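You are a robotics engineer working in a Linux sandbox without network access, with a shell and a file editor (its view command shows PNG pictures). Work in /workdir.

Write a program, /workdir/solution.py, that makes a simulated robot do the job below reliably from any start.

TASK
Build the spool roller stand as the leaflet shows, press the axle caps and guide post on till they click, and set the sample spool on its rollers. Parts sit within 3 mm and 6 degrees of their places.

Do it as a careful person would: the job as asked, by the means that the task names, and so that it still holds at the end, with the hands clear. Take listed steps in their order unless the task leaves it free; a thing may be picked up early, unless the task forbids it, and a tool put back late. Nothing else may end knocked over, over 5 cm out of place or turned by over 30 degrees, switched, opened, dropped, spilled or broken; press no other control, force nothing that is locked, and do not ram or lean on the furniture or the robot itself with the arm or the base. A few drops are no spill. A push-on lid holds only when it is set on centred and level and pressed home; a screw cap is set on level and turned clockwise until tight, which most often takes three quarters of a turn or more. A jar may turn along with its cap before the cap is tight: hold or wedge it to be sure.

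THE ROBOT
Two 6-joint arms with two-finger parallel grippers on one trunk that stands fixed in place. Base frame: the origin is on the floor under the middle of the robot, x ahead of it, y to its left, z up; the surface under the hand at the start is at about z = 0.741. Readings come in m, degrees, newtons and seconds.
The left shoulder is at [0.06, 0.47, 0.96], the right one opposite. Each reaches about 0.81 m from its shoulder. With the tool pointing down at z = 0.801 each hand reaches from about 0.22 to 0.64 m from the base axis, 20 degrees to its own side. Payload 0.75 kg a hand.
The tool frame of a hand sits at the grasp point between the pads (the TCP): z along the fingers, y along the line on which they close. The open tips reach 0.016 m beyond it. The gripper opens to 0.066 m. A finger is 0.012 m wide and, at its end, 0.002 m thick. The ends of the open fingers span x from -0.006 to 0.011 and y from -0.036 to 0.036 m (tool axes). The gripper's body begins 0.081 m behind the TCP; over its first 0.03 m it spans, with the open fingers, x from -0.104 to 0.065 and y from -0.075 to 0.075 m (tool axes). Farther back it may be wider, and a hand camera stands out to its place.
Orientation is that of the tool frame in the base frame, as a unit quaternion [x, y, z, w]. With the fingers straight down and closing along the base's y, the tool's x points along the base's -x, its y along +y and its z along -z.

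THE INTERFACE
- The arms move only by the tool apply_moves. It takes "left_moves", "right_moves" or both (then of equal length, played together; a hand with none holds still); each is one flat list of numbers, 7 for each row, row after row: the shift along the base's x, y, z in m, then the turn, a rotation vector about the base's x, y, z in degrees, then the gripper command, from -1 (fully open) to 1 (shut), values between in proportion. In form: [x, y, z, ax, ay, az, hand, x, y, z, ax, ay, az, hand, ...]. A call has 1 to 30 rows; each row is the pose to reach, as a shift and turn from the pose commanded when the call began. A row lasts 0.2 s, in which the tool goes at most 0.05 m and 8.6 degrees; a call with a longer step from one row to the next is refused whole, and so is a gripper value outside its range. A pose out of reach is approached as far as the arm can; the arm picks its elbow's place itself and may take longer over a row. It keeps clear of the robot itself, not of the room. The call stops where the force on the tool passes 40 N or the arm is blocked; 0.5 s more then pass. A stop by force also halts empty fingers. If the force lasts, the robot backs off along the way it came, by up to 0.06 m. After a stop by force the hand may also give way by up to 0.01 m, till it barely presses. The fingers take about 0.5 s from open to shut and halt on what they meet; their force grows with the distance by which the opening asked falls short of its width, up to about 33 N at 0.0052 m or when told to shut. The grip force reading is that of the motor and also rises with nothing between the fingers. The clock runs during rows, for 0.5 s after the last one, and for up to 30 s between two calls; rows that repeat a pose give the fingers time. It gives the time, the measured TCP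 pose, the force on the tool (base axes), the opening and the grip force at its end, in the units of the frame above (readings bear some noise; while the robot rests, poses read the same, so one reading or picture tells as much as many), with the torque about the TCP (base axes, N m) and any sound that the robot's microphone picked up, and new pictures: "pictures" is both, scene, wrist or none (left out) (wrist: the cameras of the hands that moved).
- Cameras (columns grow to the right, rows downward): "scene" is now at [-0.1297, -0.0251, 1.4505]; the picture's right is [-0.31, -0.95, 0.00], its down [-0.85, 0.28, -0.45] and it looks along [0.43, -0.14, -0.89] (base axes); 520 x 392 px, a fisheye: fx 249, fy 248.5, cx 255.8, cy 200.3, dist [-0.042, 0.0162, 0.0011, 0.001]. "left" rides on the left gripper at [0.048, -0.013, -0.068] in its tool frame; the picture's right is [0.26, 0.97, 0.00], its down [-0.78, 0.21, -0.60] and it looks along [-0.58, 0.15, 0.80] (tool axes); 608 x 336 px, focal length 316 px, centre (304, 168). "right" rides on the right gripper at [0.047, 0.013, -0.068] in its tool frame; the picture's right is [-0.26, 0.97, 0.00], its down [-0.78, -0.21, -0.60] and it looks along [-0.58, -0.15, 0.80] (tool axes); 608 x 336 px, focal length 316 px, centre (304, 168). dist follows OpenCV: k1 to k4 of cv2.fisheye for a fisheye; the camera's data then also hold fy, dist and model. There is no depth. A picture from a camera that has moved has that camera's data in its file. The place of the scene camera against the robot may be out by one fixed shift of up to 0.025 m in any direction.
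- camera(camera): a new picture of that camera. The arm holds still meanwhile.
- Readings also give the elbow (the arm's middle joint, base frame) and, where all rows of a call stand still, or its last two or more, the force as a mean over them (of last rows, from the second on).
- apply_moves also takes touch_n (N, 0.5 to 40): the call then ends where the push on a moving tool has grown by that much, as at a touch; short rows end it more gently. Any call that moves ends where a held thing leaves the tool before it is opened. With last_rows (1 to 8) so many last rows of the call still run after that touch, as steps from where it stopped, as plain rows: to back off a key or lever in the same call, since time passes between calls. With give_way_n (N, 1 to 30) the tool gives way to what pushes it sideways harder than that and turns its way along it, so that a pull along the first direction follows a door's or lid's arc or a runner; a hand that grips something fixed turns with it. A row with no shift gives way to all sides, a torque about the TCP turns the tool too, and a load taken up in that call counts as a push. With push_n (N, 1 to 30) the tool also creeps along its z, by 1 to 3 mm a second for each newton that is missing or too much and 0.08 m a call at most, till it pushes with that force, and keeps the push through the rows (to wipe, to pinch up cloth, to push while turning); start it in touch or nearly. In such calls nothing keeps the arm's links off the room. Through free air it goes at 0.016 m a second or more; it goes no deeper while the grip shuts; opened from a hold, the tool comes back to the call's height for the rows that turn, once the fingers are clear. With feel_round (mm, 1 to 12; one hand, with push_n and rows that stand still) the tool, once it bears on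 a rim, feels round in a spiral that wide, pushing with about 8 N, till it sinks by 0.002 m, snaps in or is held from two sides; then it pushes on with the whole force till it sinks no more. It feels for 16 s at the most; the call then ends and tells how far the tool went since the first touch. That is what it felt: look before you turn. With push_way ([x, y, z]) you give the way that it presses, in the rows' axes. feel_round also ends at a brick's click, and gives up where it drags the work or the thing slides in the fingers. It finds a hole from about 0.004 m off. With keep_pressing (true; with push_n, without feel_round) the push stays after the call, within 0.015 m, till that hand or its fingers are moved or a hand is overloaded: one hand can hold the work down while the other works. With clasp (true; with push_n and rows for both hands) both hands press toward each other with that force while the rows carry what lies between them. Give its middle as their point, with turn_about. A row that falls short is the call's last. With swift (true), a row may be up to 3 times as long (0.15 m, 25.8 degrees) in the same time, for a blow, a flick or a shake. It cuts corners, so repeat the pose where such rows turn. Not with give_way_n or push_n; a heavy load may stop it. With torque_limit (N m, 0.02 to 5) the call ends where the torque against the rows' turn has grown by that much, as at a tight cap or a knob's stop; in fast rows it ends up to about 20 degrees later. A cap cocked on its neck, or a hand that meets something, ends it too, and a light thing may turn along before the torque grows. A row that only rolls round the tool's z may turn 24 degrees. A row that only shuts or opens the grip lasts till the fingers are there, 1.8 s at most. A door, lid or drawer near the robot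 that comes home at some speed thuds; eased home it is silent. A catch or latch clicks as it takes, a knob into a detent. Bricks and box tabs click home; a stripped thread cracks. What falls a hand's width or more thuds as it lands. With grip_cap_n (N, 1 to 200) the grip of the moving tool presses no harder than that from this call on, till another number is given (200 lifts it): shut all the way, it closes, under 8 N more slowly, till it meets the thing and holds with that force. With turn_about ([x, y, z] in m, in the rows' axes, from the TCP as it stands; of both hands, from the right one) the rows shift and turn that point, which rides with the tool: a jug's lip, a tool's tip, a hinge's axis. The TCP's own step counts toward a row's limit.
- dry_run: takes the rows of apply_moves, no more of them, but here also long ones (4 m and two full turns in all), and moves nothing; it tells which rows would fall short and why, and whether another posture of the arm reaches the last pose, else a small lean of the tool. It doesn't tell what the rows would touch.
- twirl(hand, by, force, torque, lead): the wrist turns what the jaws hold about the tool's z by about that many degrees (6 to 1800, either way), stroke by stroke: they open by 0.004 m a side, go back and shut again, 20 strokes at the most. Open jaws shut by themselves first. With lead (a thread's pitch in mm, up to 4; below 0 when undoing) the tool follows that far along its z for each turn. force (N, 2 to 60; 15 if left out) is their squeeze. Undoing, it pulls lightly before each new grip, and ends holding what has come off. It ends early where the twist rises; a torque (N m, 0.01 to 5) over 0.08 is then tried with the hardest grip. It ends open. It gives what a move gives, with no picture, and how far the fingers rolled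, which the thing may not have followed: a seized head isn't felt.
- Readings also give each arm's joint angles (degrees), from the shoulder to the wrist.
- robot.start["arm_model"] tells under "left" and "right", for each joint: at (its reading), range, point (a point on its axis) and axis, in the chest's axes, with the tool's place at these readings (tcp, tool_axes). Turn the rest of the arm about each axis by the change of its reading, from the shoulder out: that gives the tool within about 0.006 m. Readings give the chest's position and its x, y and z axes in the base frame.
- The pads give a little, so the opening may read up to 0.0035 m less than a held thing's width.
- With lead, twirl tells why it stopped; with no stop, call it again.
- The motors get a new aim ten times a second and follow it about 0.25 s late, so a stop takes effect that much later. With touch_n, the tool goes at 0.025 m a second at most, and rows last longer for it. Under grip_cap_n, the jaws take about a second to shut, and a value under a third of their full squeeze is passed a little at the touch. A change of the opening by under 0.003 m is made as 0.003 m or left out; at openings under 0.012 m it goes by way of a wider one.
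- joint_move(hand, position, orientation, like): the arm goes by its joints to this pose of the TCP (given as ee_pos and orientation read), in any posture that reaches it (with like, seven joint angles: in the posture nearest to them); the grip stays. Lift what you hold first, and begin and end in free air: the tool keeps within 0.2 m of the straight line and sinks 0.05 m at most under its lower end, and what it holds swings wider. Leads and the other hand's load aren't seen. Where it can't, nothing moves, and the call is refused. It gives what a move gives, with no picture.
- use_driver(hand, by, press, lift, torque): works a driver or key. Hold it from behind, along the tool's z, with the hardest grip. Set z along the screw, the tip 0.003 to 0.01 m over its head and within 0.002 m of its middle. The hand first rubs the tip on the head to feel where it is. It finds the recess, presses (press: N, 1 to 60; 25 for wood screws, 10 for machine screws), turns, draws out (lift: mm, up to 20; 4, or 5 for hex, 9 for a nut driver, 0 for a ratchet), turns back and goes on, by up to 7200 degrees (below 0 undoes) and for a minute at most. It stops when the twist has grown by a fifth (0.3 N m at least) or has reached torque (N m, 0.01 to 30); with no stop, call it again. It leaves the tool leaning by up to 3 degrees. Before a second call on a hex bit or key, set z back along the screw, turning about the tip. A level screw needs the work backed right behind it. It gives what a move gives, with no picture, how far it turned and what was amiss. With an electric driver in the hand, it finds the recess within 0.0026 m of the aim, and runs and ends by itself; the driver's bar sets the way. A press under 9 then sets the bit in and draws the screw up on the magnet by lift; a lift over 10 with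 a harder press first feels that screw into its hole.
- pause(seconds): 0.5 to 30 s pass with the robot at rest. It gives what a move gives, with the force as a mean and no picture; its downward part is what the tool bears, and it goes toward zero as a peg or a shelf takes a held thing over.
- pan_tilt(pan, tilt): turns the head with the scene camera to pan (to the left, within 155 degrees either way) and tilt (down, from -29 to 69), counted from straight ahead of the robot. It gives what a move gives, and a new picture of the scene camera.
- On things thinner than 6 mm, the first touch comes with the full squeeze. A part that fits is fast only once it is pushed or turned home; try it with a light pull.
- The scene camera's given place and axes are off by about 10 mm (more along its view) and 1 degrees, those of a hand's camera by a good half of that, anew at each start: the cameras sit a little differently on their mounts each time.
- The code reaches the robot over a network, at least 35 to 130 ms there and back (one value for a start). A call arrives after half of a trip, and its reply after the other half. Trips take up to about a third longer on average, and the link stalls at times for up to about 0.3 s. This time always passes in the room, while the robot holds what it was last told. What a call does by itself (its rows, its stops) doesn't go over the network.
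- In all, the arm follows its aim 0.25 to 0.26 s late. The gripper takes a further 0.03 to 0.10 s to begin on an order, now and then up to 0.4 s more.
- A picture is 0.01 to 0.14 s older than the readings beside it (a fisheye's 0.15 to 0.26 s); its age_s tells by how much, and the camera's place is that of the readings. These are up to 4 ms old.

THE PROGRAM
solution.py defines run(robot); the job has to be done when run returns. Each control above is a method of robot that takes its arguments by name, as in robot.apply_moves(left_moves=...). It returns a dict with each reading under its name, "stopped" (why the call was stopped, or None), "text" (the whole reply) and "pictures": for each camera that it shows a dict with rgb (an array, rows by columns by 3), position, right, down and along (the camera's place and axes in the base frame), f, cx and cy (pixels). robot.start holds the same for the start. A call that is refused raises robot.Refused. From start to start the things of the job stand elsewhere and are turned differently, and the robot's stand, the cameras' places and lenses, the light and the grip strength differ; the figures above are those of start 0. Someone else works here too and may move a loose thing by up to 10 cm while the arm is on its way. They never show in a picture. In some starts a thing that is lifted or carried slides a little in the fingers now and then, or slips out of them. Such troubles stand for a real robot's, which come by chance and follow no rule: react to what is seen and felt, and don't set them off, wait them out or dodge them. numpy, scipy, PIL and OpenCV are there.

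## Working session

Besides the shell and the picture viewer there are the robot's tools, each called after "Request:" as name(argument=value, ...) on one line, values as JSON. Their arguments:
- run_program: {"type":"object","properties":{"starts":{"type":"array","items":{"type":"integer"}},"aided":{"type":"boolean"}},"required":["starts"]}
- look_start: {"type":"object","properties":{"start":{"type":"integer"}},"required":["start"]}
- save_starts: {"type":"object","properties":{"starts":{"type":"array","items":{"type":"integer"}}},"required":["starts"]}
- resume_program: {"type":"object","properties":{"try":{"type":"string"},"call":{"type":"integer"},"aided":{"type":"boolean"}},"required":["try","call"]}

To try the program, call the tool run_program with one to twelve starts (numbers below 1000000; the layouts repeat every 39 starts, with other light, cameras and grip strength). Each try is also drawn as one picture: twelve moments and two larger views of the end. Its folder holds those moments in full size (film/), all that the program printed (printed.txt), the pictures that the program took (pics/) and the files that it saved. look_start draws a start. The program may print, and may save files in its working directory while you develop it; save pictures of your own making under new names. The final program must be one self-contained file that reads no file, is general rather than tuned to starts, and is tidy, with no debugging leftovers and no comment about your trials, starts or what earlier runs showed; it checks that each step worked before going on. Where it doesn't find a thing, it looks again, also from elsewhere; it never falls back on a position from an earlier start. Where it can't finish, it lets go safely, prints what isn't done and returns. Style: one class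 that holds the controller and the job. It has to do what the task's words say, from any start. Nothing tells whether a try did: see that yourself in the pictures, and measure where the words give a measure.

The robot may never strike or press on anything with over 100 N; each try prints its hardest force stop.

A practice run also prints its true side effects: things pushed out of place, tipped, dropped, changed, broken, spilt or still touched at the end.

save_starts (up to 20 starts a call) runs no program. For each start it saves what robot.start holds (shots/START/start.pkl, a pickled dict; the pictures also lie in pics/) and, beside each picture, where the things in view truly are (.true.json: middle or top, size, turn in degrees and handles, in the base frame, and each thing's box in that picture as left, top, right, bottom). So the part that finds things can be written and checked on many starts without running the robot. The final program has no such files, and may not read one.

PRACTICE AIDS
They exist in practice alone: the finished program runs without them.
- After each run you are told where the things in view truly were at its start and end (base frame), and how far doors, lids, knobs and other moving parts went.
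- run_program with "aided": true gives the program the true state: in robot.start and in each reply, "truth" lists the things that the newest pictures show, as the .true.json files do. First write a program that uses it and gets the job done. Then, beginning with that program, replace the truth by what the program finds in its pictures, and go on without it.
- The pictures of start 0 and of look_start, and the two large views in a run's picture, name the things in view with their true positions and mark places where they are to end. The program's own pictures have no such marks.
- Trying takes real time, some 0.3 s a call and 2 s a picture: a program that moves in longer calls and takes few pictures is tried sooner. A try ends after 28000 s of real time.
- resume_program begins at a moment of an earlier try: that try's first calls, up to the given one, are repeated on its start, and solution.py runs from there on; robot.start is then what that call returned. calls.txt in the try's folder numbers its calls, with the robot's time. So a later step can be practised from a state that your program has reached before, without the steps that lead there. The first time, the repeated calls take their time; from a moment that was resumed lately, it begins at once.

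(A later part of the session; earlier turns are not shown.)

```bash
cd /workdir; cat src/72_look.py src/76_job.py
```

```text
    # ------------------------------------------------------------ what lies where

    def add(self, kind, T=np.eye(4), on=None):
        """Notes a thing, along with what a rack of its kind holds. It counts as lost until it is seen."""
        thing = Record(number=len(self.things), kind=kind, pose=T, on=on, lost=on is None, presses=0)
        self.things.append(thing)
        for rider, offset in kind.holds:
            self.add(rider, T @ offset, thing)
        return thing

    def family(self, thing):
        return [thing] + [rider for rider in self.things if rider.on is thing]

    def shift(self, thing, T):
        change = nudge(twist(T)) @ inv(thing.pose)
        for member in self.family(thing):
            member.pose = change @ member.pose

    def group(self, thing):
        """The shapes of a thing and of what lies on it, with their poses in its frame."""
        return [(member.kind.shape, inv(thing.pose) @ member.pose) for member in self.family(thing)]

    def bodies(self, *but):
        """Shape and pose of every thing whose place is known, but for these and what lies on them."""
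        return [(thing.kind.shape, thing.pose) for thing in self.things
                if not (thing.on or thing).lost and thing not in but and not (thing.on and thing.on in but)]

    def hand(self, arm):
        return hand_bodies(arm.pose, round(arm.width / MM))

    # ------------------------------------------------------------ looking

    def look(self, arm):
        picture = self.listen(self.robot.camera(camera=arm.side))['pictures'][arm.side]
        view = make_view(picture['rgb'], arm.pose @ arm.mount, picture['f'], (picture['cx'] - 0.5, picture['cy'] - 0.5))
        view.fingers, view.q, view.hand = finger_shape(round(arm.width / MM, 1)), arm.q, self.hand(self.other(arm))
        view.hidden = grown(render(view, [(view.fingers, arm.pose)]), 3)
        return view

    def match(self, thing, views, guess, prior, reaches=(16, 12, 8, 5, 3, 2), jolt=np.zeros(6)):
        """Fits a thing and what lies on it to views, with everything else in the way."""
        sights = [(view, self.group(thing), self.bodies(thing) + view.hand) for view in views]
        return fit(sights, guess, prior, reaches, jolt)

    def viewpoints(self, arm, point, distance):
        """Tool poses whose camera sees a point between the fingertips from about so far, and their costs."""
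        eye = frame(arm.mount[:3, 3], FINGERTIPS - arm.mount[:3, 3], Y)
        tools, costs = [], []
        for tilt, scale in product((8, 22, 36, 50, 60), (1, 1.25, 1.6, 2.1, 2.8)):
            eyes = turns(Z, 12)[:, None] @ at(turn=Y * (180 - tilt)) @ pose(-Z * distance * scale) @ turns(Z, 12)
            tools.append(pose(point) @ eyes.reshape(-1, 4, 4) @ inv(eye))
            costs.append(0.5 * strain(arm.side, tools[-1]) + ((tilt - 25) / 40) ** 2 + 2 * (scale - 1))
        return np.vstack(tools), np.concatenate(costs)

    def go_first(self, arm, point, tools, costs, obstacles=()):
        """Travels to the cheapest viewpoint with room around it and a free line of sight; tells whether it did."""
        solid = self.bodies() + self.fence + self.hand(self.other(arm)) + list(obstacles)
        screens = [(shape, inv(T)) for shape, T in solid if not engulfs(shape, T, point, 10 * MM)]
        roomy = (T for T in tools[np.argsort(costs)[:min(2000, np.isfinite(costs).sum())]]
                 if all(cast(shape, (U @ T @ arm.mount)[:3, 3], apply(U, [point])) > 1 for shape, U in screens)
                 and is_clear(arm.side, T, OPEN, solid, self.table, 25 * MM))
        for T in islice(roomy, 60):
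            if self.route(arm, T):
                self.travel(arm, T)
                self.set_fingers(arm, OPEN)
                return True
        return False

    def view_of(self, point, distance, sides=(0 * Z,), obstacles=()):
        """A view of a point by whichever free hand gets the better one, if possible from one of these sides."""
        options = []
        for arm in [arm for arm in self.arms.values() if not arm.load]:
            tools, costs = self.viewpoints(arm, point, distance)
            costs += 0.1 * norm(inverse(arm.side, tools) - arm.q, axis=1)
            costs -= 6 * (unit((tools @ arm.mount)[:, :3, 3] - point) @ unit(np.atleast_2d(sides)).T).max(1)
            options.append((arm, tools, costs))
        for arm, tools, costs in sorted(options, key=lambda option: option[2].min()):
            if not self.other(arm).load:
                self.park(self.other(arm))
            if self.go_first(arm, point, tools, costs, obstacles):
                return self.look(arm)
        raise RuntimeError('no camera gets a view of the place')

    def overviews(self):
        """Views from high up: the middle of the table first, then its sides, then all from other angles."""
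        for toward, y in product((Z, Z + 0.5 * Y, Z - 0.5 * Y), (0.14, -0.14, 0.42, -0.42)):
            yield self.view_of(np.array([0.42 - 0.1 * abs(y), y, self.table]), 0.42, toward)

    def sightings(self, thing, view, prior=ON_TABLE, rests=1):
        """The fits of a thing to the patches of its colour in a view, the most convincing first."""
        guesses = detect(view, thing.kind, self.group(thing), thing.kind.rests[:rests], self.table,
                         self.bodies(thing) + view.hand)
        guesses = [guess for guess in guesses if not any(engulfs(*body, guess.pose[:3, 3], MM) for body in self.fence)]
        fits = []
        for guess in guesses[:9]:
            middle = guess.pose[:3, 3]
            if any(engulfs(*body, np.r_[middle[:2], self.table + PLATE], MM) for body in self.bodies(thing)):
                middle[:] = backproject(view, project(view, middle)[0], middle[2] + PLATE)
            found = self.match(thing, [view], guess.pose, prior)
            found.merit = found.support * found.shown ** 0.25 * guess.overlap ** 0.5
            if found.support > 0.5 and found.shown > 12:
                fits.append(found)
        return sorted(fits, key=lambda found: -found.merit)

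    def find(self, thing, views, rests=1):
        """Looks for a thing in views, and takes a sighting for true once a second, closer view bears it out."""
        thing.on, thing.lost, tried = None, True, []
        for view in views:
            for sighting in self.sightings(thing, view, rests=rests):
                point = sighting.pose[:3, 3]
                if sum(norm(point - other) < 15 * MM for other in tried) > 3 * (sighting.support > 0.8):
                    continue
                tried.append(point)
                closer = self.view_of(point, 0.13 + 1.2 * thing.kind.shape.radius, view.camera[:3, 3] - point)
                fits = [self.match(thing, [closer], sighting.pose, ON_TABLE), *self.sightings(thing, closer, rests=rests)]
                for found in sorted(fits, key=lambda found: -found.support * found.shown ** 0.25):
                    if found.support > 0.6 and found.shown > 15 and norm(found.pose[:3, 3] - point) < 15 * MM:
                        self.shift(thing, found.pose)
                        thing.lost = thing.kind is CAP and not self.find_hole(thing)
                        if not thing.lost:
                            return
                        break
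        raise RuntimeError(f'the {thing.kind.name} is nowhere to be seen')

    def find_hole(self, cap):
        """Looks at a cap's ends and notes the open one as its front; tells whether the views show which that is."""
        for _ in range(2):
            if cap.pose[2, 0] > -0.5:
                view = self.view_of(cap.pose[:3, 3], 0.14, cap.pose[:3, 0] + 0.3 * Z)
                if not self.recheck(cap, [view]):
                    return False
                print('dbg hole', round(hollowness(view, cap.pose), 3))
                if hollowness(view, cap.pose) > 0.2:
                    return True
            cap.pose = cap.pose @ at(turn=Z * 180)
            if cap.pose[2, 0] < -0.5:
                return True
        return False

    def lodged(self, thing, step):
        """How a part would lie on the base if let go in a step's seat. An axle stays as far out, and droops."""
        T = inv(self.base.pose) @ thing.pose
        if step.kind is not AXLE:
            return T if thing.on is self.base else step.seat
        return (withdrawn(step, np.clip(T[0, 3] - step.seat[0, 3], 0, step.depth), -7)
                @ frame(step.seat[:3, 3], T[:3, 2] * (Y + Z), np.cross(T[:3, 2], X)))

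    def empty_seats(self, thing):
        """The free seats for a part, on the racks and on the base."""
        seats = [(rack, seat) for rack in self.things for held, seat in rack.kind.holds if held is thing.kind]
        seats += [(self.base, self.lodged(thing, step)) for step in STEPS if step.kind is thing.kind]
        return [(holder, seat) for holder, seat in seats
                if all(norm((rider.pose - holder.pose @ seat)[:3, 3]) > 8 * MM
                       for rider in self.family(holder) if rider.kind is thing.kind)]

    def lies_in(self, thing, holder, seat, focus=0 * X):
        """Looks at a seat from two sides or more. If the thing is about there, notes just how it lies."""
        outward, views = X * np.sign(apply(seat, focus)[0]), []
        thing.on, thing.pose = holder, holder.pose @ seat
        slide, roll = 8 if thing.kind is AXLE else 2, 20 if thing.kind in (AXLE, CAP) else 4
        slack = certainty((slide, 2, 2, roll, 4, 4), thing.pose, thing.pose @ pose(-focus))
        for toward in Y + 0.6 * outward, -Y + 0.6 * outward, outward:
            view = self.view_of(apply(thing.pose, focus), 0.15 + thing.kind.shape.radius,
                                holder.pose[:3, :3] @ (Z + 0.8 * toward))
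            if not (self.tie(view, holder) if views else self.recheck(holder, [view])):
                raise RuntimeError(f'the {holder.kind.name} does not show where it should be')
            views.append(view)
            found = len(views) > 1 and self.recheck(thing, views[-2:], slack)
            if found and (found.support > 0.62 or thing.kind is not CAP):
                thing.lost = False
                return True
        thing.on, thing.lost = None, True
        return False

    def refind(self, thing):
        """Looks for a thing that is not where it was: in the seats below it, around that place, then everywhere."""
        thing.on, thing.lost = None, True
        point = np.r_[thing.pose[:2, 3], self.table]
        for holder, seat in self.empty_seats(thing):
            if norm((holder.pose @ seat)[:2, 3] - point[:2]) < 40 * MM and self.lies_in(thing, holder, seat):
                return
        nearby = (self.view_of(point, 0.3, toward) for toward in (Z, Z - 0.6 * X))
        self.find(thing, (view for views in (nearby, self.overviews()) for view in views), rests=None)

    def calibrate_camera(self, arm):
        """Finds how the camera sits on the hand from its pictures of the fingers."""
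        sights = []
        for opening in 20, 44, OPEN:
            self.set_fingers(arm, opening)
            view = self.look(arm)
            view.camera, view.hidden = arm.mount, np.zeros_like(view.hidden)
            sights.append((view, [(view.fingers, np.eye(4))], []))
        found = fit(sights, np.eye(4), certainty((5, 5, 5, 0.6, 0.6, 0.6)), (50, 40, 30, 20, 12, 8, 4, 2, 2))
        arm.mount = inv(found.pose) @ arm.mount

    def sight_base(self, view):
        """A convincing fit of the base to a view, or None."""
        fits = self.sightings(self.base, view, ANYHOW) + [self.match(self.base, [view], self.base.pose, ANYHOW)]
        return next((found for found in fits if found.support > 0.8 and found.shown > 80), None)

    def circle_base(self, arm, distance, height, count):
        """Sees the base from postures as unlike as can be, with the fingertips above a height."""
        self.park(self.other(arm))
        point, seen = self.base.pose[:3, 3], []
        tools, costs = self.viewpoints(arm, point, distance)
        costs[(tools[:, 2, 3] < self.table + height) | (tools[:, 2, 2] > -0.65)] = np.inf
        joints, novelty = inverse(arm.side, tools) * [2, 2, 2, 1, 2, 0.5], np.full(len(tools), 2.0)
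        for _ in range(count):
            if self.go_first(arm, point, tools, costs - 2 * novelty):
                novelty = np.minimum(novelty, norm(joints - arm.q * [2, 2, 2, 1, 2, 0.5], axis=1))
                found = self.sight_base(self.look(arm))
                if found:
                    seen.append(Record(arm=arm, reading=arm.q - arm.offset, base=inv(arm.pose) @ found.pose,
                                       information=found.information))
        return seen

    def calibrate_arms(self, distance, height, count):
        """Finds the joints' offsets and the table's height that make all views of the base agree."""
        for _ in range(3):
            seen = [sight for arm in self.arms.values() for sight in self.circle_base(arm, distance, height, count)]
            if len(seen) >= count:
                offsets, sureness, base, misfit = solve_offsets(list(self.arms.values()), seen)
                if misfit < 1.8 * MM:
                    for arm, offset, sure in zip(self.arms.values(), offsets, sureness):
                        arm.offset, arm.sureness = offset, sure
                    for thing in self.things:
                        thing.pose = pose(Z * (base[2, 3] - self.table)) @ thing.pose
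                    self.table = base[2, 3]
                    self.shift(self.base, base)
                    self.read(self.reply)
                    return
            self.find_base()
        raise RuntimeError('the views of the base do not agree')

    def find_base(self):
        found = next(filter(None, map(self.sight_base, self.overviews())), None)
        if not found:
            raise RuntimeError('the base is nowhere to be seen')
        self.shift(self.base, found.pose)
        self.base.lost = False

    def survey(self):
        """Calibrates cameras and arms, and finds the whole kit."""
        del self.things[:], self.fence[1:]
        for arm in self.arms.values():
            self.anchor(arm)
            self.park(arm)
            self.calibrate_camera(arm)
        self.base = self.add(BASE)
        self.find_base()
        self.calibrate_arms(0.29, 0.19, 6)
        views = tee(self.overviews(), 6)
        axle_rack, bearing_rack = self.add(AXLE_RACK), self.add(BEARING_RACK)
        self.find(axle_rack, views[0])
        self.find(bearing_rack, views[1])
        behind = frame(Z * self.table + self.base.pose[:3, 3] * [1, 1, 0], Z,
                       np.cross(Z, axle_rack.pose[:3, 3] - bearing_rack.pose[:3, 3]))
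        depth = max(apply(inv(behind) @ T, shape.corners)[:, 1].max() for shape, T in self.bodies())
        self.fence.append((LEAFLET, behind @ pose(Y * (depth + 5 * MM))))
        for kind, stream in zip((POST, CAP, CAP), views[2:]):
            self.find(self.add(kind), stream)
        kit = hull(*(apply(T, shape.corners) for shape, T in self.bodies()))
        self.outline = hull(kit, *(bare_table(view, self.table, kit) for view in islice(views[5], 2)))
        for step in STEPS:
            self.parts.append(next(thing for thing in self.things if thing.kind is step.kind and thing not in self.parts))

    # ------------------------------------------------------------ the job

    def supply(self, number):
        """Where a step's part will be picked up when its turn comes, with the least that this costs."""
        station = self.pick_station(self.parts[number], self.base, *self.parts[:number], *self.loose_parts())
        choose_grip(station)
        station.least = grip_costs(station).min()
        return station

    def effort(self, number, base, supply, limit):
        """How awkward a step is on a base at this pose, beyond picking up its part. Exact only below a limit."""
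        step, part, seat = STEPS[number], self.parts[number], self.step_station(number, base)
        unpropped = (overhang(self.outline, apply(base @ step.seat, 0.7 * step.nose)) / (10 * MM)) ** 4
        plan = choose_grip(seat, limit=limit - unpropped)
        press = self.pressing(number, base) if plan and step.caught else plan
        if press and number == self.done and not part.on:
            beside = self.pick_station(part, self.base, *self.loose_parts())
            beside.obstacles += self.stand(number, base)[0]
            press = choose_grip(beside) and press
        if not press:
            return np.inf
        relayed = plan.cost + step.kind.regrip
        direct = choose_grip(seat, supply, limit=min(relayed, limit) + supply.least)
        return unpropped + max(direct.cost - supply.least if direct else relayed, press.cost)

    def best_way(self, numbers, limit):
        """The slideway to where the hardest of these steps is easiest, and its cost; None unless below a limit."""
        supplies = {n: self.supply(n) for n in sorted(numbers, key=lambda n: STEPS[n].kind not in (AXLE, CAP))}
        supplies = {n: supply for n, supply in supplies.items() if supply.least < np.inf}
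        fixed = self.bodies(self.base, *self.loose_parts())
        spots = [self.base.pose, *free_spots(BASE, self.outline, fixed + self.fence, self.table, 0.02, turns(Z, 24))]
        tolls = np.array([len(self.in_the_way(self.room(T))) + 0.3 * norm(gap(self.base.pose, T)) for T in spots])
        tolls[1:] += 1.2
        worst, best = np.zeros(len(spots)), None
        for (k, T), (n, supply) in product(enumerate(spots), supplies.items()):
            if worst[k] + tolls[k] < limit:
                seat = self.seat_station(n, T)
                worst[k] = max(worst[k], min(grip_costs(supply, seat).min() - supply.least,
                                             grip_costs(seat).min() + seat.kind.regrip))
        for k in np.argsort(worst + tolls):
            for n, supply in supplies.items():
                if worst[k] + tolls[k] < limit:
                    worst[k] = max(worst[k], self.effort(n, spots[k], supply, limit - tolls[k]))
            if worst[k] + tolls[k] < limit:
                way = slideway(self.base.pose, spots[k], fixed) if k else []
                if way is not None:
                    limit, best = worst[k] + tolls[k] - 0.1, way
        return best, limit

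    def spots_for(self, thing, rest, keep_out):
        """The poses in which a thing could be set down to rest like this."""
        return [T for T in free_spots(thing.kind, self.outline, self.bodies(thing), self.table, 0.02, turns(Z, 12) @ rest)
                if not any(collide(shape, U, thing.kind.shape, T, 12 * MM) for shape, U in keep_out)]

    def relay(self, thing, spots, target, limit=np.inf):
        """Moves a thing to the spot from which a second grip best takes it to a target; tells whether it did."""
        source, best = self.pick_station(thing), None
        stops = [self.table_station(thing, T) for T in spots]
        for stop in sorted(stops, key=lambda stop: grip_costs(source, stop).min() + grip_costs(stop, target).min()):
            onward = grip_costs(stop, target).min()
            first = onward < limit and choose_grip(source, stop, limit=limit - onward)
            second = first and choose_grip(stop, target, limit=limit - first.cost)
            if second:
                limit, best = first.cost + second.cost - 0.2, stop
        if best:
            self.move_to_spot(thing, best.poses[0])
        return bool(best)

    def bring_within_reach(self, thing, target, keep_out=()):
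        """Sets a thing down elsewhere if no one grip takes it to a target with ease, or if it must make room.

        A fallen thing that no hand can set upright where it lies is first moved to where one can.
        """
        source = self.pick_station(thing)
        direct = not keep_out and choose_grip(source, target)
        limit = direct.cost - 3 if direct else np.inf
        if limit >= grip_costs(source).min() + grip_costs(target).min():
            spots = self.spots_for(thing, thing.kind.rests[0], keep_out)
            if spots and not self.relay(thing, spots, target, limit) and not direct:
                lying = pose(-np.r_[thing.pose[:2, 3], self.table]) @ thing.pose
                upright = make_station(thing.kind, np.vstack(np.array(spots)[:, None] @ thing.kind.alike), LIFT,
                                       self.table, source.obstacles)
                if self.relay(thing, self.spots_for(thing, lying, keep_out), upright):
                    self.relay(thing, spots, target)

    def grip_room(self, thing):
        """The space that a hand needs at a thing, if it is only loose parts that keep all hands from it."""
        station = self.pick_station(thing, *self.loose_parts())
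        plan = not choose_grip(self.pick_station(thing)) and choose_grip(station)
        if not plan:
            return []
        tool = plan.poses[0] @ plan.grip.tool
        return [body for T in (tool, tool @ BACK_OFF, pose(station.way_out) @ tool) for body in hand_bodies(T, OPEN)]

    def make_room(self, base, way=()):
        """Puts aside the loose parts that hinder the base on its way to a pose, or the work there."""
        room = self.room(base, way) + self.grip_room(self.parts[self.done])
        for part in self.in_the_way(room):
            if way or part is not self.parts[self.done]:
                self.bring_within_reach(part, self.seat_station(self.parts.index(part), base), room)

    def slide_base(self, way):
        """Slides the base along, with a new grip wherever the last one gets awkward."""
        stations = [self.table_station(self.base, T) for T in way]
        while stations:
            source = self.pick_station(self.base)
            count = next(count for count in range(len(stations), 0, -1)
                         if count == 1 or choose_grip(source, *stations[:count], limit=2 + 1.5 * count))
            arm, _ = self.seize(self.base, *stations[:count])
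            for T in [self.base.pose] + [station.poses[0] for station in stations[:count]]:
                self.glide(arm, self.holding_at(arm, pose(Z * 1.5 * MM) @ T), stride=40 * MM, free=False)
                self.check_grip(arm)
            self.glide(arm, pose(-Z * 1.5 * MM) @ arm.pose, free=False)
            self.release(arm)
            self.confirm(self.base)
            del stations[:count]

    def stage_base(self):
        """Puts the base where the hands can do all the steps that remain, or else the next ones."""
        way, limit = [], 70
        tolls = {self.done + 1: 10, AXLES_DONE - 2: 7, AXLES_DONE: 2.5, len(STEPS): 0}
        for end in [end for end in tolls if end > self.done]:
            found, cost = self.best_way(range(self.done, end), limit - tolls[end])
            if found is not None:
                way, limit = found, cost + tolls[end]
        if way:
            self.make_room(way[-1], way)
            self.slide_base(way)

    def restore(self, numbers):
        """Presses those of these steps' rollers down again that have worked out of their seats."""
        for number in numbers:
            out = self.seating(number)
            self.parts[number].on, self.parts[number].lost = self.base, False
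            if 2 * MM < out < np.inf:
                self.press_home(number, out)

    def mount(self, number):
        """Looks at how far a step has got and does the next thing that it needs; tells whether it is done."""
        step, thing = STEPS[number], self.parts[number]
        if thing.lost and not self.clicked:
            self.refind(thing)
        out = self.seating(number)
        if step.kind in (CAP, POST) and self.clicked:
            thing.on, thing.lost = self.base, False
            return True
        if step.kind not in (CAP, POST) and out < 2.5 * MM:
            return True
        if self.effort(number, self.base.pose, self.supply(number), 6) > 6:
            self.stage_base()
        self.make_room(self.base.pose)
        if thing.presses or step.kind is not AXLE and thing.on is not self.base:
            self.restore(step.relies)
        if out > step.caught:
            self.put_in(number)
        else:
            self.press_home(number, out)
        return False

    def free_hands(self):
        """Gets both hands clear after a mishap. A part that is still carried goes back where it came from."""
        for arm in sorted(self.arms.values(), key=lambda arm: bool(arm.load)):
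            thing = arm.load
            if thing and not thing.on:
                if arm.width > arm.grip.width - 4 * MM:
                    self.set_down(arm, *arm.source)
                else:
                    thing.lost = True
            if arm.engaged:
                self.release(arm)

    def persist(self, action, tries):
        """Repeats an action while it reports that it is not through, clearing up after each mishap."""
        trouble = None
        for _ in range(tries):
            try:
                if trouble:
                    self.free_hands()
                if trouble and self.parts:
                    self.confirm(self.base)
                trouble = None
                if action() is not False:
                    return
            except (RuntimeError, self.robot.Refused) as error:
                trouble = error
                print('trouble:', self.done, error)
        raise RuntimeError(trouble or 'it does not go home')

    def prepare(self):
        self.persist(self.survey, 3)
        self.persist(self.stage_base, 4)
        with suppress(RuntimeError):
            self.persist(partial(self.calibrate_arms, 0.2, 0.08, 4), 1)

    def stand_back(self):
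        self.free_hands()
        for arm in self.arms.values():
            self.park(arm)

    def build(self):
        try:
            self.prepare()
            while self.done < len(STEPS):
                self.persist(partial(self.mount, self.done), 11)
                self.done, self.clicked = self.done + 1, False
        except RuntimeError as error:
            print('Not mounted:', ', '.join(step.kind.name for step in STEPS[self.done:]), '-', error)
        try:
            self.persist(self.stand_back, 3)
        except RuntimeError as error:
            print('Not clear: the hands -', error)


def run(robot):
    Builder(robot).build()
```

```bash
cd /workdir; cat src/74_handle.py
```

```text
    # ------------------------------------------------------------ handling

    def recheck(self, thing, views, prior=IN_PLACE):
        """Corrects a thing's pose from fresh views. Returns the fit, or None if the thing is not about there.

        Glints and shadows can hold a fit fast, so a poor one is begun again from poses round about.
        """
        count = 50 if thing.kind.shape.radius < 60 * MM else 4
        jolts = np.random.default_rng(0).normal(size=(count, 6)) @ inv(np.linalg.cholesky(prior))
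        best = self.match(thing, views, thing.pose, prior, (8, 5, 3, 2))
        for start in [[(24, 16, 12, 8, 5, 3, 2)]] + [[(5, 3, 2), jolt] for jolt in jolts]:
            if best.support > 0.75 or best.shown < 5:
                break
            found = self.match(thing, views, thing.pose, prior, *start)
            if found.support > best.support + 0.04 and found.shown > 15:
                best = found
        if best.support > 0.5 and best.shown > 15:
            self.shift(thing, best.pose)
            return best
        return None

    def tie(self, view, thing):
        """Corrects the place of a view's camera by a thing that it should show; tells whether it does."""
        known = thing.pose
        found = self.recheck(thing, [view])
        view.camera = known @ inv(thing.pose) @ view.camera
        self.shift(thing, known)
        return bool(found)

    def way_up(self, thing):
        """The two shifts that free a thing: straight up, unless it lies under the trunk."""
        covered = collide(TRUNK, np.eye(4), thing.kind.shape, pose(LIFT) @ thing.pose, 5 * MM)
        return (Z * 11 * MM, X * 40 * MM) if covered else (LIFT / 8, LIFT * 7 / 8)

    def pick_station(self, thing, *gone):
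        return make_station(thing.kind, thing.pose @ thing.kind.alike, sum(self.way_up(thing)), self.table,
                            self.bodies(thing, *gone) + self.fence, placed(self.group(thing)[1:], thing.pose))

    def table_station(self, thing, T):
        return make_station(thing.kind, T @ thing.kind.alike, LIFT, self.table, self.bodies(thing) + self.fence)

    def loose_parts(self):
        return [part for part in self.parts if not (part.on or part.lost)]

    def room(self, base, way=()):
        """The space that the base needs on its way to a pose, and that the axles need there."""
        return [(WORK_ROOM, base)] * (self.done < AXLES_DONE) + [(FOOTPRINT, T) for T in way]

    def in_the_way(self, room):
        return [part for part in self.loose_parts()
                if any(collide(shape, T, part.kind.shape, part.pose, 4 * MM) for shape, T in room)]

    def stand(self, stage, base):
        """The bodies of the stand on a base at this pose once so many steps are done, and the others that stay."""
        built = [(BASE.shape, base)] + [(step.kind.shape, base @ step.seat) for step in STEPS[:stage]]
        return built, self.bodies(self.base, *self.parts[:stage], *self.in_the_way(self.room(base))) + self.fence

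    def seat_station(self, number, base):
        """Where a step's part is let go, on a base at this pose. A hand that is weak there costs more."""
        step, (built, around) = STEPS[number], self.stand(number + 1, base)
        station = make_station(step.kind, base @ pose(step.way * step.short) @ step.seat @ step.kind.freedom,
                               base[:3, :3] @ step.way * (step.depth + RUN_UP - step.short), self.table, around,
                               built[:-1])
        for costs, side in zip(station.costs, HANDS if step.holds else ()):
            costs += (26 / thrust(step, base, side)) ** 5
        return station

    def backing(self, number, base, pusher):
        """How the other hand holds the base against a pusher's hand, or None."""
        return choose_touch(HANDS[pusher == 'left'], STEPS[number].holds, base, sum(self.stand(number + 1, base), []),
                            self.table)

    def pressing(self, number, base):
        """The best hand and grip for pressing a step's part home, and one of its ratchets if it has any; or None.

        A cap that does not click has pushed its axle back, so the next time the axle is pressed against it.
        """
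        presses, ratchets = STEPS[number].presses, STEPS[number].ratchets
        if STEPS[number].kind is CAP and self.parts[number].presses % 2:
            presses, ratchets = STEPS[number - 2].presses, presses
        plans, obstacles = [], sum(self.stand(max(number, self.done) + 1, base), [])
        for (side, other), grip in product((HANDS, HANDS[::-1]), presses):
            plan = choose_touch(side, [grip], base, obstacles, self.table)
            if plan:
                plan.ratchet = choose_touch(other, ratchets, base, obstacles, self.table,
                                            [body for T in plan.way for body in hand_bodies(T, grip.opening)])
                plan.cost += plan.ratchet.cost if plan.ratchet else 0
                if plan.ratchet or not ratchets:
                    plans.append(plan)
        return min(plans, key=lambda plan: plan.cost, default=None)

    def step_station(self, number, base):
        """A step's seat, with the cost of holding the base added where it has to be held."""
        station = self.seat_station(number, base)
        for costs, side in zip(station.costs, HANDS if STEPS[number].holds else ()):
            backing = self.backing(number, base, side)
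            costs += backing.cost if backing else np.inf
        return station

    def approach(self, arm, tool):
        """Goes in along the fingers from just behind a tool pose."""
        arm.engaged = True
        self.glide(arm, tool @ pose(-Z * 18 * MM), within=1.2 * MM)
        self.glide(arm, tool @ pose(-Z * 2 * MM), stride=9 * MM)
        self.glide(arm, tool, within=0.7 * MM)

    def close_on(self, arm, thing, grip):
        self.approach(arm, thing.pose @ grip.tool)
        self.set_fingers(arm, 0)
        if not -4 * MM < arm.width - grip.width < 2 * MM:
            self.release(arm)
            raise RuntimeError(f'the fingers missed the {thing.kind.name}')

    def seize(self, thing, *targets):
        """Takes hold of a thing with a grip that also serves these stations; returns the arm and the last pose."""
        for _ in range(4):
            if thing.lost:
                self.refind(thing)
            plan = choose_grip(self.pick_station(thing), *targets)
            if not plan:
                break
            arm = self.arms[plan.side]
            self.shift(thing, plan.poses[0])
            self.park(self.other(arm))
            self.set_fingers(arm, plan.grip.opening)
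            self.travel(arm, thing.pose @ plan.grip.tool @ BACK_OFF)
            view = self.look(arm)
            for member in [thing.on] * (thing.on not in (None, self.base)) + [thing]:
                if not self.recheck(member, [view]):
                    self.refind(member)
                    break
            else:
                if norm(gap(plan.poses[0], thing.pose)[:3]) < 8 * MM:
                    self.close_on(arm, thing, plan.grip)
                    arm.load, arm.grip, arm.source, thing.on = thing, plan.grip, (thing.pose, thing.on), None
                    return arm, plan.poses[-1]
        thing.lost = not thing.on
        raise RuntimeError(f'the {thing.kind.name} cannot be gripped')

    def lift(self, arm, shifts=()):
        for shift in shifts or self.way_up(arm.load):
            self.glide(arm, pose(shift) @ arm.pose, free=False)
        self.check_grip(arm)

    def gauge(self, thing, views, prior):
        """Corrects a thing's pose by one view after the other; tells whether any of them shows it."""
        seen = False
        for view in views:
            found = self.recheck(thing, [view], prior)
            if found:
                seen, prior = True, inv(inv(prior + found.information) + inv(BETWEEN_HANDS))
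        return seen

    def check_grip(self, arm):
        if arm.width < arm.grip.width - 4 * MM:
            raise RuntimeError(f'the {arm.load.kind.name} slipped out of the fingers')

    def inspect(self, arm, views):
        """Measures how the load really lies in the fingers; tells whether the views show it."""
        self.check_grip(arm)
        sway = 5 if arm.load.kind is AXLE else 2
        prior = certainty((1.5, 0.5, 1.5, sway, 5, 1.5), arm.load.pose, arm.pose @ pose(FINGERTIPS))
        return bool(self.recheck(arm.load, views, prior) or self.gauge(arm.load, views, prior))

    def holding_at(self, arm, T):
        """The tool pose that brings the load to a pose."""
        return T @ inv(arm.load.pose) @ arm.pose

    def release(self, arm):
        """Lets go of whatever the fingers hold or bear on, and draws them back."""
        self.ease_off()
        arm.load = None
        if arm.width > 2 * MM:
            self.set_fingers(arm, min(OPEN, round(arm.width / MM + 9)))
        self.glide(arm, arm.pose @ BACK_OFF, stride=16 * MM)
        arm.engaged = False

    def set_down(self, arm, T, on=None):
        """Puts the load down on the table or on a rack."""
        thing = arm.load
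        self.travel(arm, self.holding_at(arm, pose(LIFT) @ T))
        self.inspect(arm, [self.look(arm)])
        self.glide(arm, self.holding_at(arm, pose(Z * (15 if on else 4) * MM) @ T), within=MM)
        self.glide(arm, self.holding_at(arm, pose(-Z * MM) @ T), stride=6 * MM, free=False)
        self.release(arm)
        self.shift(thing, T)
        thing.on = on

    def move_to_spot(self, thing, T):
        """Sets a thing down elsewhere on the table."""
        arm, goal = self.seize(thing, self.table_station(thing, T))
        self.lift(arm)
        self.set_down(arm, goal)
        self.confirm(thing)

    def confirm(self, thing):
        """Looks whether a thing on the table is where it should be, and else searches for it."""
        if thing.lost or not self.recheck(thing, [self.view_of(thing.pose[:3, 3], 0.13 + thing.kind.shape.radius)], ON_TABLE):
            self.refind(thing)

    def line_up(self, arm, step, seat):
        """Hovers the load before its seat and measures both with the cameras of both hands."""
        tool = self.holding_at(arm, self.base.pose @ seat)
        way, sight = self.base.pose[:3, :3] @ step.way, tool[:3, :3] @ (FINGERTIPS - arm.mount[:3, 3])
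        hover = pose(way * (step.depth + RUN_UP)) @ tool
        self.travel(arm, hover @ BACK_OFF)
        wide = self.look(arm)
        self.glide(arm, hover)
        second = self.view_of(apply(arm.load.pose, step.nose) - way * RUN_UP,
                              0.16 + step.kind.shape.radius, np.cross([way, -way], sight),
                              hand_bodies(tool, OPEN) + hand_bodies(tool @ BACK_OFF, OPEN))
        own = self.look(arm)
        if not self.gauge(self.base, [second, wide, own], IN_PLACE):
            raise RuntimeError('the base does not show where it should be')
        if not self.inspect(arm, [own] + [second] * self.tie(second, self.base)):
            raise RuntimeError(f'the {step.kind.name} lies askew in the fingers')

    def hold_base(self, backing):
        """Grips the base and presses it onto the table; returns the arm that does."""
        arm = self.arms[backing.side]
        self.reach_for(arm, backing.grip)
        self.close_on(arm, self.base, backing.grip)
        arm.stay = arm.q
        self.brace(arm, -Z * HOLD_DOWN)
        return arm

    def reach_for(self, arm, grip):
        """Brings an empty hand before a grip on the stand, and sees from there just where the stand is."""
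        if not self.other(arm).engaged:
            self.park(self.other(arm))
        self.set_fingers(arm, grip.opening)
        self.travel(arm, self.base.pose @ grip.tool @ BACK_OFF)
        if not self.recheck(self.base, [self.look(arm)]):
            raise RuntimeError('the base does not show where it should be')

    def brace(self, arm, force):
        """Has a hand that rests on the stand bear on it with a force."""
        arm.push = wrench(force)
        self.hop(arm, self.command(arm, arm.stay, 0))

    def jolt(self, arm, force):
        """Adds a force to the hand's push for a moment."""
        beyond = arm.aim + lead(arm.side, arm.q, wrench(force)) + sag(arm.side, arm.q)
        path = np.linspace(arm.aim, beyond, 2 + int(row_count(arm.side, arm.aim, beyond) / 1.1))
        self.send(arm, [*path[1:], *path[-2::-1]])

    def feed(self, arm, step, home, end, limit, helper=None, patience=1):
        """Pushes a step's part in till it is so far out, snaps or sticks; returns how far out it is then.

        Home is the tool's pose on the base with the part in its seat. The soft arm would swerve if it were
        just sent beyond what stops it, so slow going is turned into a straight push, up to a limit in newtons.
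        """
        def place(out):
            given = apply(helper.pose - forward(helper.side, helper.stay), FINGERTIPS) * [1, 1, 0] if helper else 0
            return pose(given) @ self.base.pose @ withdrawn(step, out) @ home

        way = self.base.pose[:3, :3] @ step.way
        out = least = apply(arm.pose - place(0), FINGERTIPS) @ way
        force, stride, trim, stalls = 0, MM, np.zeros(3), 0
        while out > end and not self.clicked and stalls < patience:
            try:
                if helper:
                    self.brace(helper, min(0.8 * force, strength(helper.side, helper.pose[:3, 3], way) - 1) * way
                               - Z * HOLD_DOWN)
                arm.push = wrench(-way * force)
                self.drive(arm, inverse(arm.side, pose(trim) @ place(out - stride)), free=False)
                if stalls and force >= limit:
                    self.jolt(arm, -way * min(4 + 2 * stalls, 12))
            except RuntimeError:
                if arm.load:
                    self.check_grip(arm)
                force, stalls = 0.6 * force, stalls + 1
            gain = apply(place(out) - arm.pose, FINGERTIPS) @ way
            out -= gain
            aside = apply(arm.pose - place(out), FINGERTIPS)
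            print('dbg feed', f'{force:.0f}{"j" * bool(stalls and force >= limit)}:{out / MM:.1f}', *[(self.base.pose[:3, :3].T @ aside / MM).round(1)[1:]] * int(norm(aside) > 1.5 * MM))
            if norm(aside) > 12 * MM:
                break
            least, stalls = (out, 0) if out < least - MM else (least, stalls + (force >= limit))
            trim = np.clip(trim - 0.3 * aside * (gain < 4 * MM), -3 * MM, 3 * MM)
            force = np.clip(force + np.clip(2 - gain / MM, -3, 2), 0, limit)
            stride = np.clip(gain, 0.5 * MM, 2 * MM)
        return out

    def hook(self, plan):
        """Sets a fingertip down on a roller behind its far flange, and bears on it; returns the arm that does."""
        arm, way = self.arms[plan.side], self.base.pose[:3, 0]
        self.reach_for(arm, plan.grip)
        self.approach(arm, self.base.pose @ plan.grip.tool)
        arm.stay = arm.q
        self.brace(arm, 15 * np.cross(way, np.cross(arm.pose[:3, 2], way)))
        return arm

    def ratchet(self, arm):
        """Draws a far bearing onto the axle by its play in the pocket; tells whether the fingers caught it."""
        opening = arm.opening
        self.set_fingers(arm, 4)
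        caught = arm.width > 8 * MM
        self.set_fingers(arm, opening)
        self.brace(arm, arm.push[:3])
        return caught

    def press_axle(self, plan, out):
        """Shuts the fingers on an axle's head like a vice till they get no further; returns the way that is left.

        The hand follows as they close. They can push the axle through one tight bearing, but not through
        two at once, so they take turns with the other hand's ratchet.
        """
        arm, grip, helper, stalls = self.arms[plan.side], plan.grip, plan.ratchet and self.hook(plan.ratchet), 0
        self.reach_for(arm, grip)
        self.approach(arm, self.base.pose @ grip.at(min(out, (OPEN - 3) * MM - grip.shut)))
        while out > -6 * MM and stalls < (4 if out > -MM else 2):
            before, hardest = arm.width, arm.opening < arm.width / MM - 10.5
            if not hardest:
                self.set_fingers(arm, arm.opening - 3.2)
            elif not (helper and self.ratchet(helper)):
                break
            out = arm.width - grip.shut
            self.drive(arm, inverse(arm.side, self.base.pose @ grip.at(out)), free=False)
            stalls = stalls + hardest if before - arm.width < 0.25 * MM else 0
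            print('dbg vice', 'r' * int(hardest), round(self.reply[arm.side + '_grip_force']), round(out / MM, 1))
        arm.push = wrench(-Z * 6)
        self.drive(arm, inverse(arm.side, pose(-Z * 1.5 * MM) @ arm.pose), free=False)
        self.set_fingers(arm, arm.width / MM - 2.5)
        self.release(arm)
        if helper:
            self.release(helper)
        return max(out + 2 * MM, 0)

    def press_cap(self, plan):
        """Squeezes a cap toward the roller's flange, harder and harder till it clicks."""
        arm, shut = self.hook(plan), plan.grip.shut
        while not self.clicked and arm.opening > shut / MM - 14 and arm.width > shut - 4 * MM:
            self.set_fingers(arm, arm.opening - 3.2)
            print('dbg vice', round(self.reply[arm.side + '_grip_force']), round((arm.width - plan.grip.shut) / MM, 1))
        if arm.width < shut - 4 * MM:
            self.ease_off()
            self.glide(arm, arm.pose @ pose(-Z * 15 * MM), free=False)
        elif not self.clicked:
            self.brace(arm, 1.5 * arm.push[:3] + 10 * self.base.pose[:3, 0])
        self.release(arm)

    def press_down(self, step, plan, out):
        """Presses on top of a part with shut fingers, till it clicks or sinks no further."""
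        arm = self.arms[plan.side]
        self.reach_for(arm, plan.grip)
        self.approach(arm, self.base.pose @ pose(Z * out) @ plan.grip.tool)
        self.feed(arm, step, plan.grip.tool, -12 * MM, 32 if step.kind is POST else 16)
        self.release(arm)

    def press_home(self, number, out):
        """Presses a step's part, which stands so far out of its seat, all the way in."""
        step, plan, left = STEPS[number], self.pressing(number, self.base.pose), 0
        self.parts[number].presses += 1
        if not plan:
            raise RuntimeError(f'no hand can press the {step.kind.name} home')
        if step.kind is AXLE:
            left = self.press_axle(plan, out)
        elif plan.ratchet:
            self.press_axle(plan, 3 * MM)
        elif step.kind is CAP:
            self.press_cap(plan)
        else:
            self.press_down(step, plan, out)
        self.parts[number].pose[:3, 3] = apply(self.base.pose, step.seat[:3, 3] + step.way * left)

    def ease_off(self):
        """Takes the push off both hands where they are."""
        holds = [(arm, arm.q, arm.push) for arm in self.arms.values() if arm.push.any()]
        for share, (arm, q, push) in product((0.8, 0.6, 0.4, 0.2, 0), holds):
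            arm.push = push * share
            self.drive(arm, q, free=False)

    def advance(self, arm, step, seat, out, **how):
        """Moves the load till it is so far out of its seat; tells whether it got about there."""
        T = self.base.pose @ withdrawn(step, out) @ seat
        self.glide(arm, self.holding_at(arm, T), focus=apply(T, step.nose), **how)
        return (inv(self.base.pose) @ arm.load.pose - seat)[:3, 3] @ step.way < max(out + 3.5 * MM, step.short + 5 * MM)

    def offer(self, arm, step, seat):
        """Brings the load's nose exactly before the mouth of its seat."""
        self.advance(arm, step, seat, step.depth + RUN_UP - 2 * MM, within=1.2 * MM)
        self.advance(arm, step, seat, step.depth + 2 * MM, stride=3 * MM, within=0.7 * MM)

    def slip_in(self, arm, number, seat):
        """Puts a load that needs no force into its seat and lets go; tells whether it went in.

        Where it comes to stand on the rim, it is slid a little to each side. A cap is waggled up and down,
        as the base would slide away rather than raise the hand.
        """
        step = STEPS[number]
        asides = [pose(2.2 * MM * np.cross(step.way, axis)) for axis in (0 * X, Y, -Y, X + Z, -X - Z)]
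        self.offer(arm, step, seat)
        for out in np.linspace(step.depth, step.short - MM, 5)[1:]:
            aside = next((T for T in asides if self.advance(arm, step, T @ seat, out, free=False)), None)
            if aside is None:
                self.advance(arm, step, seat, step.depth + RUN_UP, stride=4 * MM, free=False)
                return False
            seat = aside @ seat
            if step.kind is CAP:
                self.advance(arm, step, at(z=2) @ seat, out, free=False)
        arm.load.on = self.base
        self.release(arm)
        return True

    def find_bore(self, arm, step, seat, helper):
        """Pecks at the near bearing with an axle's nose, in the middle and round about; tells whether it sank in."""
        outs = []
        for y, z in (0, 0), (0, -3), (0, 3), (0, 0), (2.8, -1.6), (-2.8, -1.6), (2.8, 1.6), (-2.8, 1.6):
            self.offer(arm, step, at(0, y, z) @ seat)
            out = self.feed(arm, step, self.holding_at(arm, at(0, y, z) @ seat), step.depth - 5 * MM, 5, helper)
            if out < np.clip(max(outs, default=0) - 2 * MM, step.depth - 3.3 * MM, step.depth - 1.5 * MM):
                return True
            outs.append(out)
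            arm.push = np.zeros(6)
        return False

    def pass_bearing(self, arm, step, seat, limit, helper):
        """Pushes an axle's nose through the near bearing into the roller; tells whether it got into the bearing.

        The hand keeps the nose down, and slackens where it sticks so that the bearing can settle.
        """
        home = dipped(step, 49, 3) @ self.holding_at(arm, seat)
        for _ in range(4):
            out = self.feed(arm, step, home, IN_ROLLER, limit, helper, 3)
            if out <= IN_ROLLER:
                break
            self.ease_off()
            self.glide(arm, self.base.pose @ withdrawn(step, out + 4 * MM) @ home, free=False)
        return out < IN_BEARING

    def thread(self, arm, number, seat):
        """Pushes an axle through the near bearing and the roller, and lets go; tells whether it found the bore."""
        step, known, axle = STEPS[number], self.base.pose, arm.load
        backing, limit = self.backing(number, known, arm.side), min(24, thrust(step, known, arm.side))
        if not backing:
            raise RuntimeError('no hand can hold the base')
        helper = self.hold_base(backing)
        self.shift(self.base, known)
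        self.recheck(self.base, [self.look(arm)], SLID)
        end = step.short - (4 if axle.on else 1) * MM
        if (axle.on or self.find_bore(arm, step, seat, helper)) and self.pass_bearing(arm, step, seat, limit, helper):
            axle.on = self.base
            out = self.feed(arm, step, self.holding_at(arm, seat), end, limit, helper, 9)
            axle.pose, arm.load = self.base.pose @ pose(step.way * out) @ seat, None
            self.release(arm)
        else:
            axle.on = None
            self.ease_off()
            self.advance(arm, step, seat, step.depth + RUN_UP, stride=4 * MM, free=False)
        self.release(helper)
        return bool(axle.on)

    def put_in(self, number):
        """Fetches a step's part and brings it into its seat; where it snags, measures anew and tries again."""
        step, thing = STEPS[number], self.parts[number]
        if thing.on is not self.base:
            self.bring_within_reach(thing, self.step_station(number, self.base.pose))
        known = self.base.pose
        arm, goal = self.seize(thing, self.step_station(number, known))
        seat, seated = pose(step.seat[:3, 3], twist(inv(known) @ goal)[3:]), arm.source[1] is self.base
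        if seated and step.kind is AXLE:
            thing.on = self.base
        else:
            self.lift(arm, [known[:3, :3] @ step.way * length * MM for length in (4, 28) if seated])
        for _ in range(3):
            if not thing.on:
                self.line_up(arm, step, seat)
            if (self.thread if step.kind is AXLE else self.slip_in)(arm, number, seat):
                return
        raise RuntimeError(f'the {step.kind.name} does not go in')

    def seating(self, number):
        """Sees how far a step's part, or a roller's higher end, stands out of its seat. Infinite if not in line."""
        step, thing = STEPS[number], self.parts[number]
        tail = -0.6 * step.nose
        if thing.on is self.base and self.lies_in(thing, self.base, self.lodged(thing, step), tail):
            T = inv(self.base.pose) @ thing.pose
            offset, askew = apply(T - step.seat, tail), norm(np.cross(T[:3, 0], X))
            print('seat', number, (offset / MM).round(1), round(askew / DEG, 1))
            if norm(np.cross(offset, step.way)) < (7 if step.short else 2.7) * MM and askew < 12 * DEG:
                return offset @ step.way + (step.kind is ROLLER) * abs(T[2, 0]) * 36 * MM
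        return np.inf
```

```bash
cd /workdir; cat tools/hook.py | head -150; cat build.sh; ls runs | tail -14
```

```text
# ======== DEV HOOK
import pickle, time, traceback, sys
np.set_printoptions(precision=2, suppress=True, linewidth=200)
U6 = np.repeat([MM, DEG], 3)
TN = {'roller stand base': BASE, 'bearing rack': BEARING_RACK, 'axle rack': AXLE_RACK, 'filament guide post': POST, 'black axle cap': CAP,
      'blue bearing': BEARING, 'flanged roller': ROLLER, 'steel axle': AXLE, 'small sample spool': SPOOL}
EV = []; CALLS = []; FITS = []; DRV = []; LAST = Record(truth=None, t=0)
def ev(*a): EV.append(f'{len(CALLS):4d} {LAST.t:6.1f} ' + ' '.join(str(x) for x in a))
class Tap:
    def __init__(s, r): s.r = r; s.start = LAST.start; s.Refused = r.Refused
    def __getattr__(s, n):
        def f(**k):
            if len(CALLS) > 3300: raise TimeoutError
            try: r = getattr(s.r, n)(**k)
            except s.Refused as e: CALLS.append((n, None, str(e))); ev('REFUSED', e); raise
            CALLS.append((n, None, r)); LAST.t = r.get('time', LAST.t)
            if n == 'camera': tr = r.get('truth'); LAST.truth = tr['things'] if isinstance(tr, dict) else tr
            for l in r['text'].split('\n'):
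                if not l.startswith('stops so far') and any(w in l.lower() for w in ('sound', 'click', 'thud', 'reach', 'stop', 'heard', 'clear')): ev('TEXT', l[:200])
            return r
        return f
def terr(kind, T):
    c = [t for t in LAST.truth or [] if TN.get(t['name']) is kind]
    if not c: return ''
    t = min(c, key=lambda t: norm(np.array(t['centre']) - T[:3, 3])); p = np.array(t['centre'])
    if kind in (BASE, BEARING_RACK, AXLE_RACK): p[2] = t['foot_top_z'][0]
    return f"err{((T[:3,3]-p)*1000).round(1)} yaw {np.arctan2(T[1,0],T[0,0])/DEG:.0f}/{t['yaw']} tilt {t['tilt']}"
STATES = {}
KINDS = {k.name: k for k in TN.values()}
def snap(b):
    import io
    class P(pickle.Pickler):
        def persistent_id(s, o): return 'L' if o is LEAFLET else o.name if isinstance(o, Record) and hasattr(o, 'grips') else None
    f = io.BytesIO(); P(f).dump({k: v for k, v in vars(b).items() if k not in ('robot', 'reply', 'heard')}); return f.getvalue()
def unsnap(b, data):
    import io
    class P(pickle.Unpickler):
        def persistent_load(s, n): return LEAFLET if n == 'L' else KINDS[n]
    fresh = b.arms; vars(b).update(P(io.BytesIO(data)).load())
    for t in b.things: t.presses = 0
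    b.outline = hull(b.outline); b.fence[0] = TRUNK, np.eye(4)
    for h in HANDS: b.arms[h].push = np.zeros(6); vars(b.arms[h]).update({k: v for k, v in vars(fresh[h]).items() if k not in vars(b.arms[h])})
def instrument():
    m0, d0, l0 = Builder.match, Builder.drive, Builder.look
    def look(s, arm):
        v = l0(s, arm); v.call = len(CALLS) - 1; v.side = arm.side; v.tool = arm.pose; v.width = arm.width; return v
    def match(s, thing, views, guess, *a, **k):
        f = m0(s, thing, views, guess, *a, **k); who = sys._getframe(1).f_code.co_name
        if len(a) > 2: return f
        FITS.append(dict(n=thing.number, views=[(v.call, v.side, v.camera, v.tool, v.width) for v in views], guess=guess, pose=f.pose, a=a, k=k, table=s.table, hands={h: (x.pose, x.width) for h, x in s.arms.items()},
                         things=[(t.kind.name, t.pose, t.on.number if t.on else None, t.lost) for t in s.things]))
        ev('fit' if who != 'sightings' else 'sfit', len(FITS) - 1, who, thing.kind.name, f'{f.support:.2f}/{f.shown:.0f}', 'd', (gap(guess, f.pose) / U6).round(1), terr(thing.kind, f.pose)); return f
    def drive(s, a, q, free=True):
        q0 = a.q; d0(s, a, q, free); h = a.side
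        DRV.append((len(CALLS), h, free, q0, q, a.q, np.c_[a.bias, a.drag], a.push.copy(), a.aim + a.offset, sys._getframe(2).f_code.co_name, s.reply[h + '_contact_force'], a.width))
    r0 = Builder.recheck
    def recheck(s, thing, views, *a):
        g, n, k = thing.pose, len(EV), len(FITS); f = r0(s, thing, views, *a); del EV[n:], FITS[k + 1:]
        if f: FITS[k]['pose'] = f.pose
        ev('fit', k, sys._getframe(1).f_code.co_name[:4], thing.kind.name, *([f'{f.support:.2f}/{f.shown:.0f}', 'd', (gap(g, f.pose) / U6).round(1), terr(thing.kind, f.pose)] if f else ['NONE'])); return f
    Builder.recheck = recheck
    Builder.match, Builder.drive, Builder.look = match, drive, look
    def wrap(n):
        f0 = getattr(Builder, n)
        def f(s, *a, **k):
            if n == 'press_home': STATES.setdefault(f'p{a[0]}', (len(CALLS), snap(s)))
            if n == 'mount': STATES.setdefault(a[0], (len(CALLS), snap(s)))
            ev('>', n, *[x.kind.name if hasattr(x, 'kind') else x.side if hasattr(x, 'side') else x for x in a if isinstance(x, (Record, int, float)) and not hasattr(x, 'tool')]); r = f0(s, *a, **k)
            if n == 'close_on': ev('width', round(a[0].width*1000,1), 'grasp err', (twist(inv(a[1].pose @ a[2].tool) @ a[0].pose) / U6).round(1))
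            if n == 'calibrate_arms': ev('cal', s.table, *[x.offset / DEG for x in s.arms.values()], terr(BASE, s.base.pose))
            return r
        setattr(Builder, n, f)
    for n in WRAP:
        if hasattr(Builder, n): wrap(n)
WRAP = 'find refind calibrate_arms seize close_on release mount free_hands move_to_spot press_home tamp line_up verify slide_base stage_base'.split()
def dump():
    open('ev.txt', 'w').write('\n'.join(EV) + '\n')
    pickle.dump(dict(calls=CALLS, fits=FITS, drv=DRV, states=STATES, start=LAST.start), open('log.pkl', 'wb'))
_print = print
def print(*a):
    ev('PRINT', *a)
    if not str(a[0]).startswith(('short', 'seat', 'dbg')): _print(*a) if len(sys.argv) > 99 or str(a[0]).startswith(("EXC", "trouble", "Not")) or a[1:2] == ("calls",) else 0
_run = run
def run(robot):
    instrument(); LAST.start = robot.start; t0 = time.time()
    import threading, ctypes; me = threading.get_ident()
    def dog():
        n, t = 0, time.time()
        while time.time() - t < 900 and time.time() - t0 < 11000:
            time.sleep(5)
            if len(CALLS) != n: n, t = len(CALLS), time.time()
        ctypes.pythonapi.PyThreadState_SetAsyncExc(ctypes.c_ulong(me), ctypes.py_object(TimeoutError))
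    threading.Thread(target=dog, daemon=True).start()
    if 'RESUME' in globals():
        Builder.prepare = lambda b: unsnap(b, RESUME)
        LAST.start = dict(robot.pause(seconds=0.5), pictures={h: robot.camera(camera=h)['pictures'][h] for h in HANDS})
    try: _run(Tap(robot))
    except Exception as e: print('EXC', repr(e), [f'{x.name}:{x.lineno}' for x in traceback.extract_tb(e.__traceback__) if x.name != 'f'][2:])
    finally: print(len(CALLS), 'calls', sum(c[0] == 'camera' for c in CALLS), 'pics', LAST.t, 's; real', round(time.time() - t0)); dump()
#!/bin/sh
cd /workdir; if [ "$1" = final ]; then cat src/[0-9]*.py > solution.py; else cat src/[0-9]*.py $1 tools/hook.py > solution.py; fi; python3 -c "import solution"; rm -rf __pycache__
102_start9
103_start20
103_start29
103_start43
103_start47
103_start52
103_start61
103_start66
103_start69
103_start70
103_start75
103_start76
103_start9
fake12_
```

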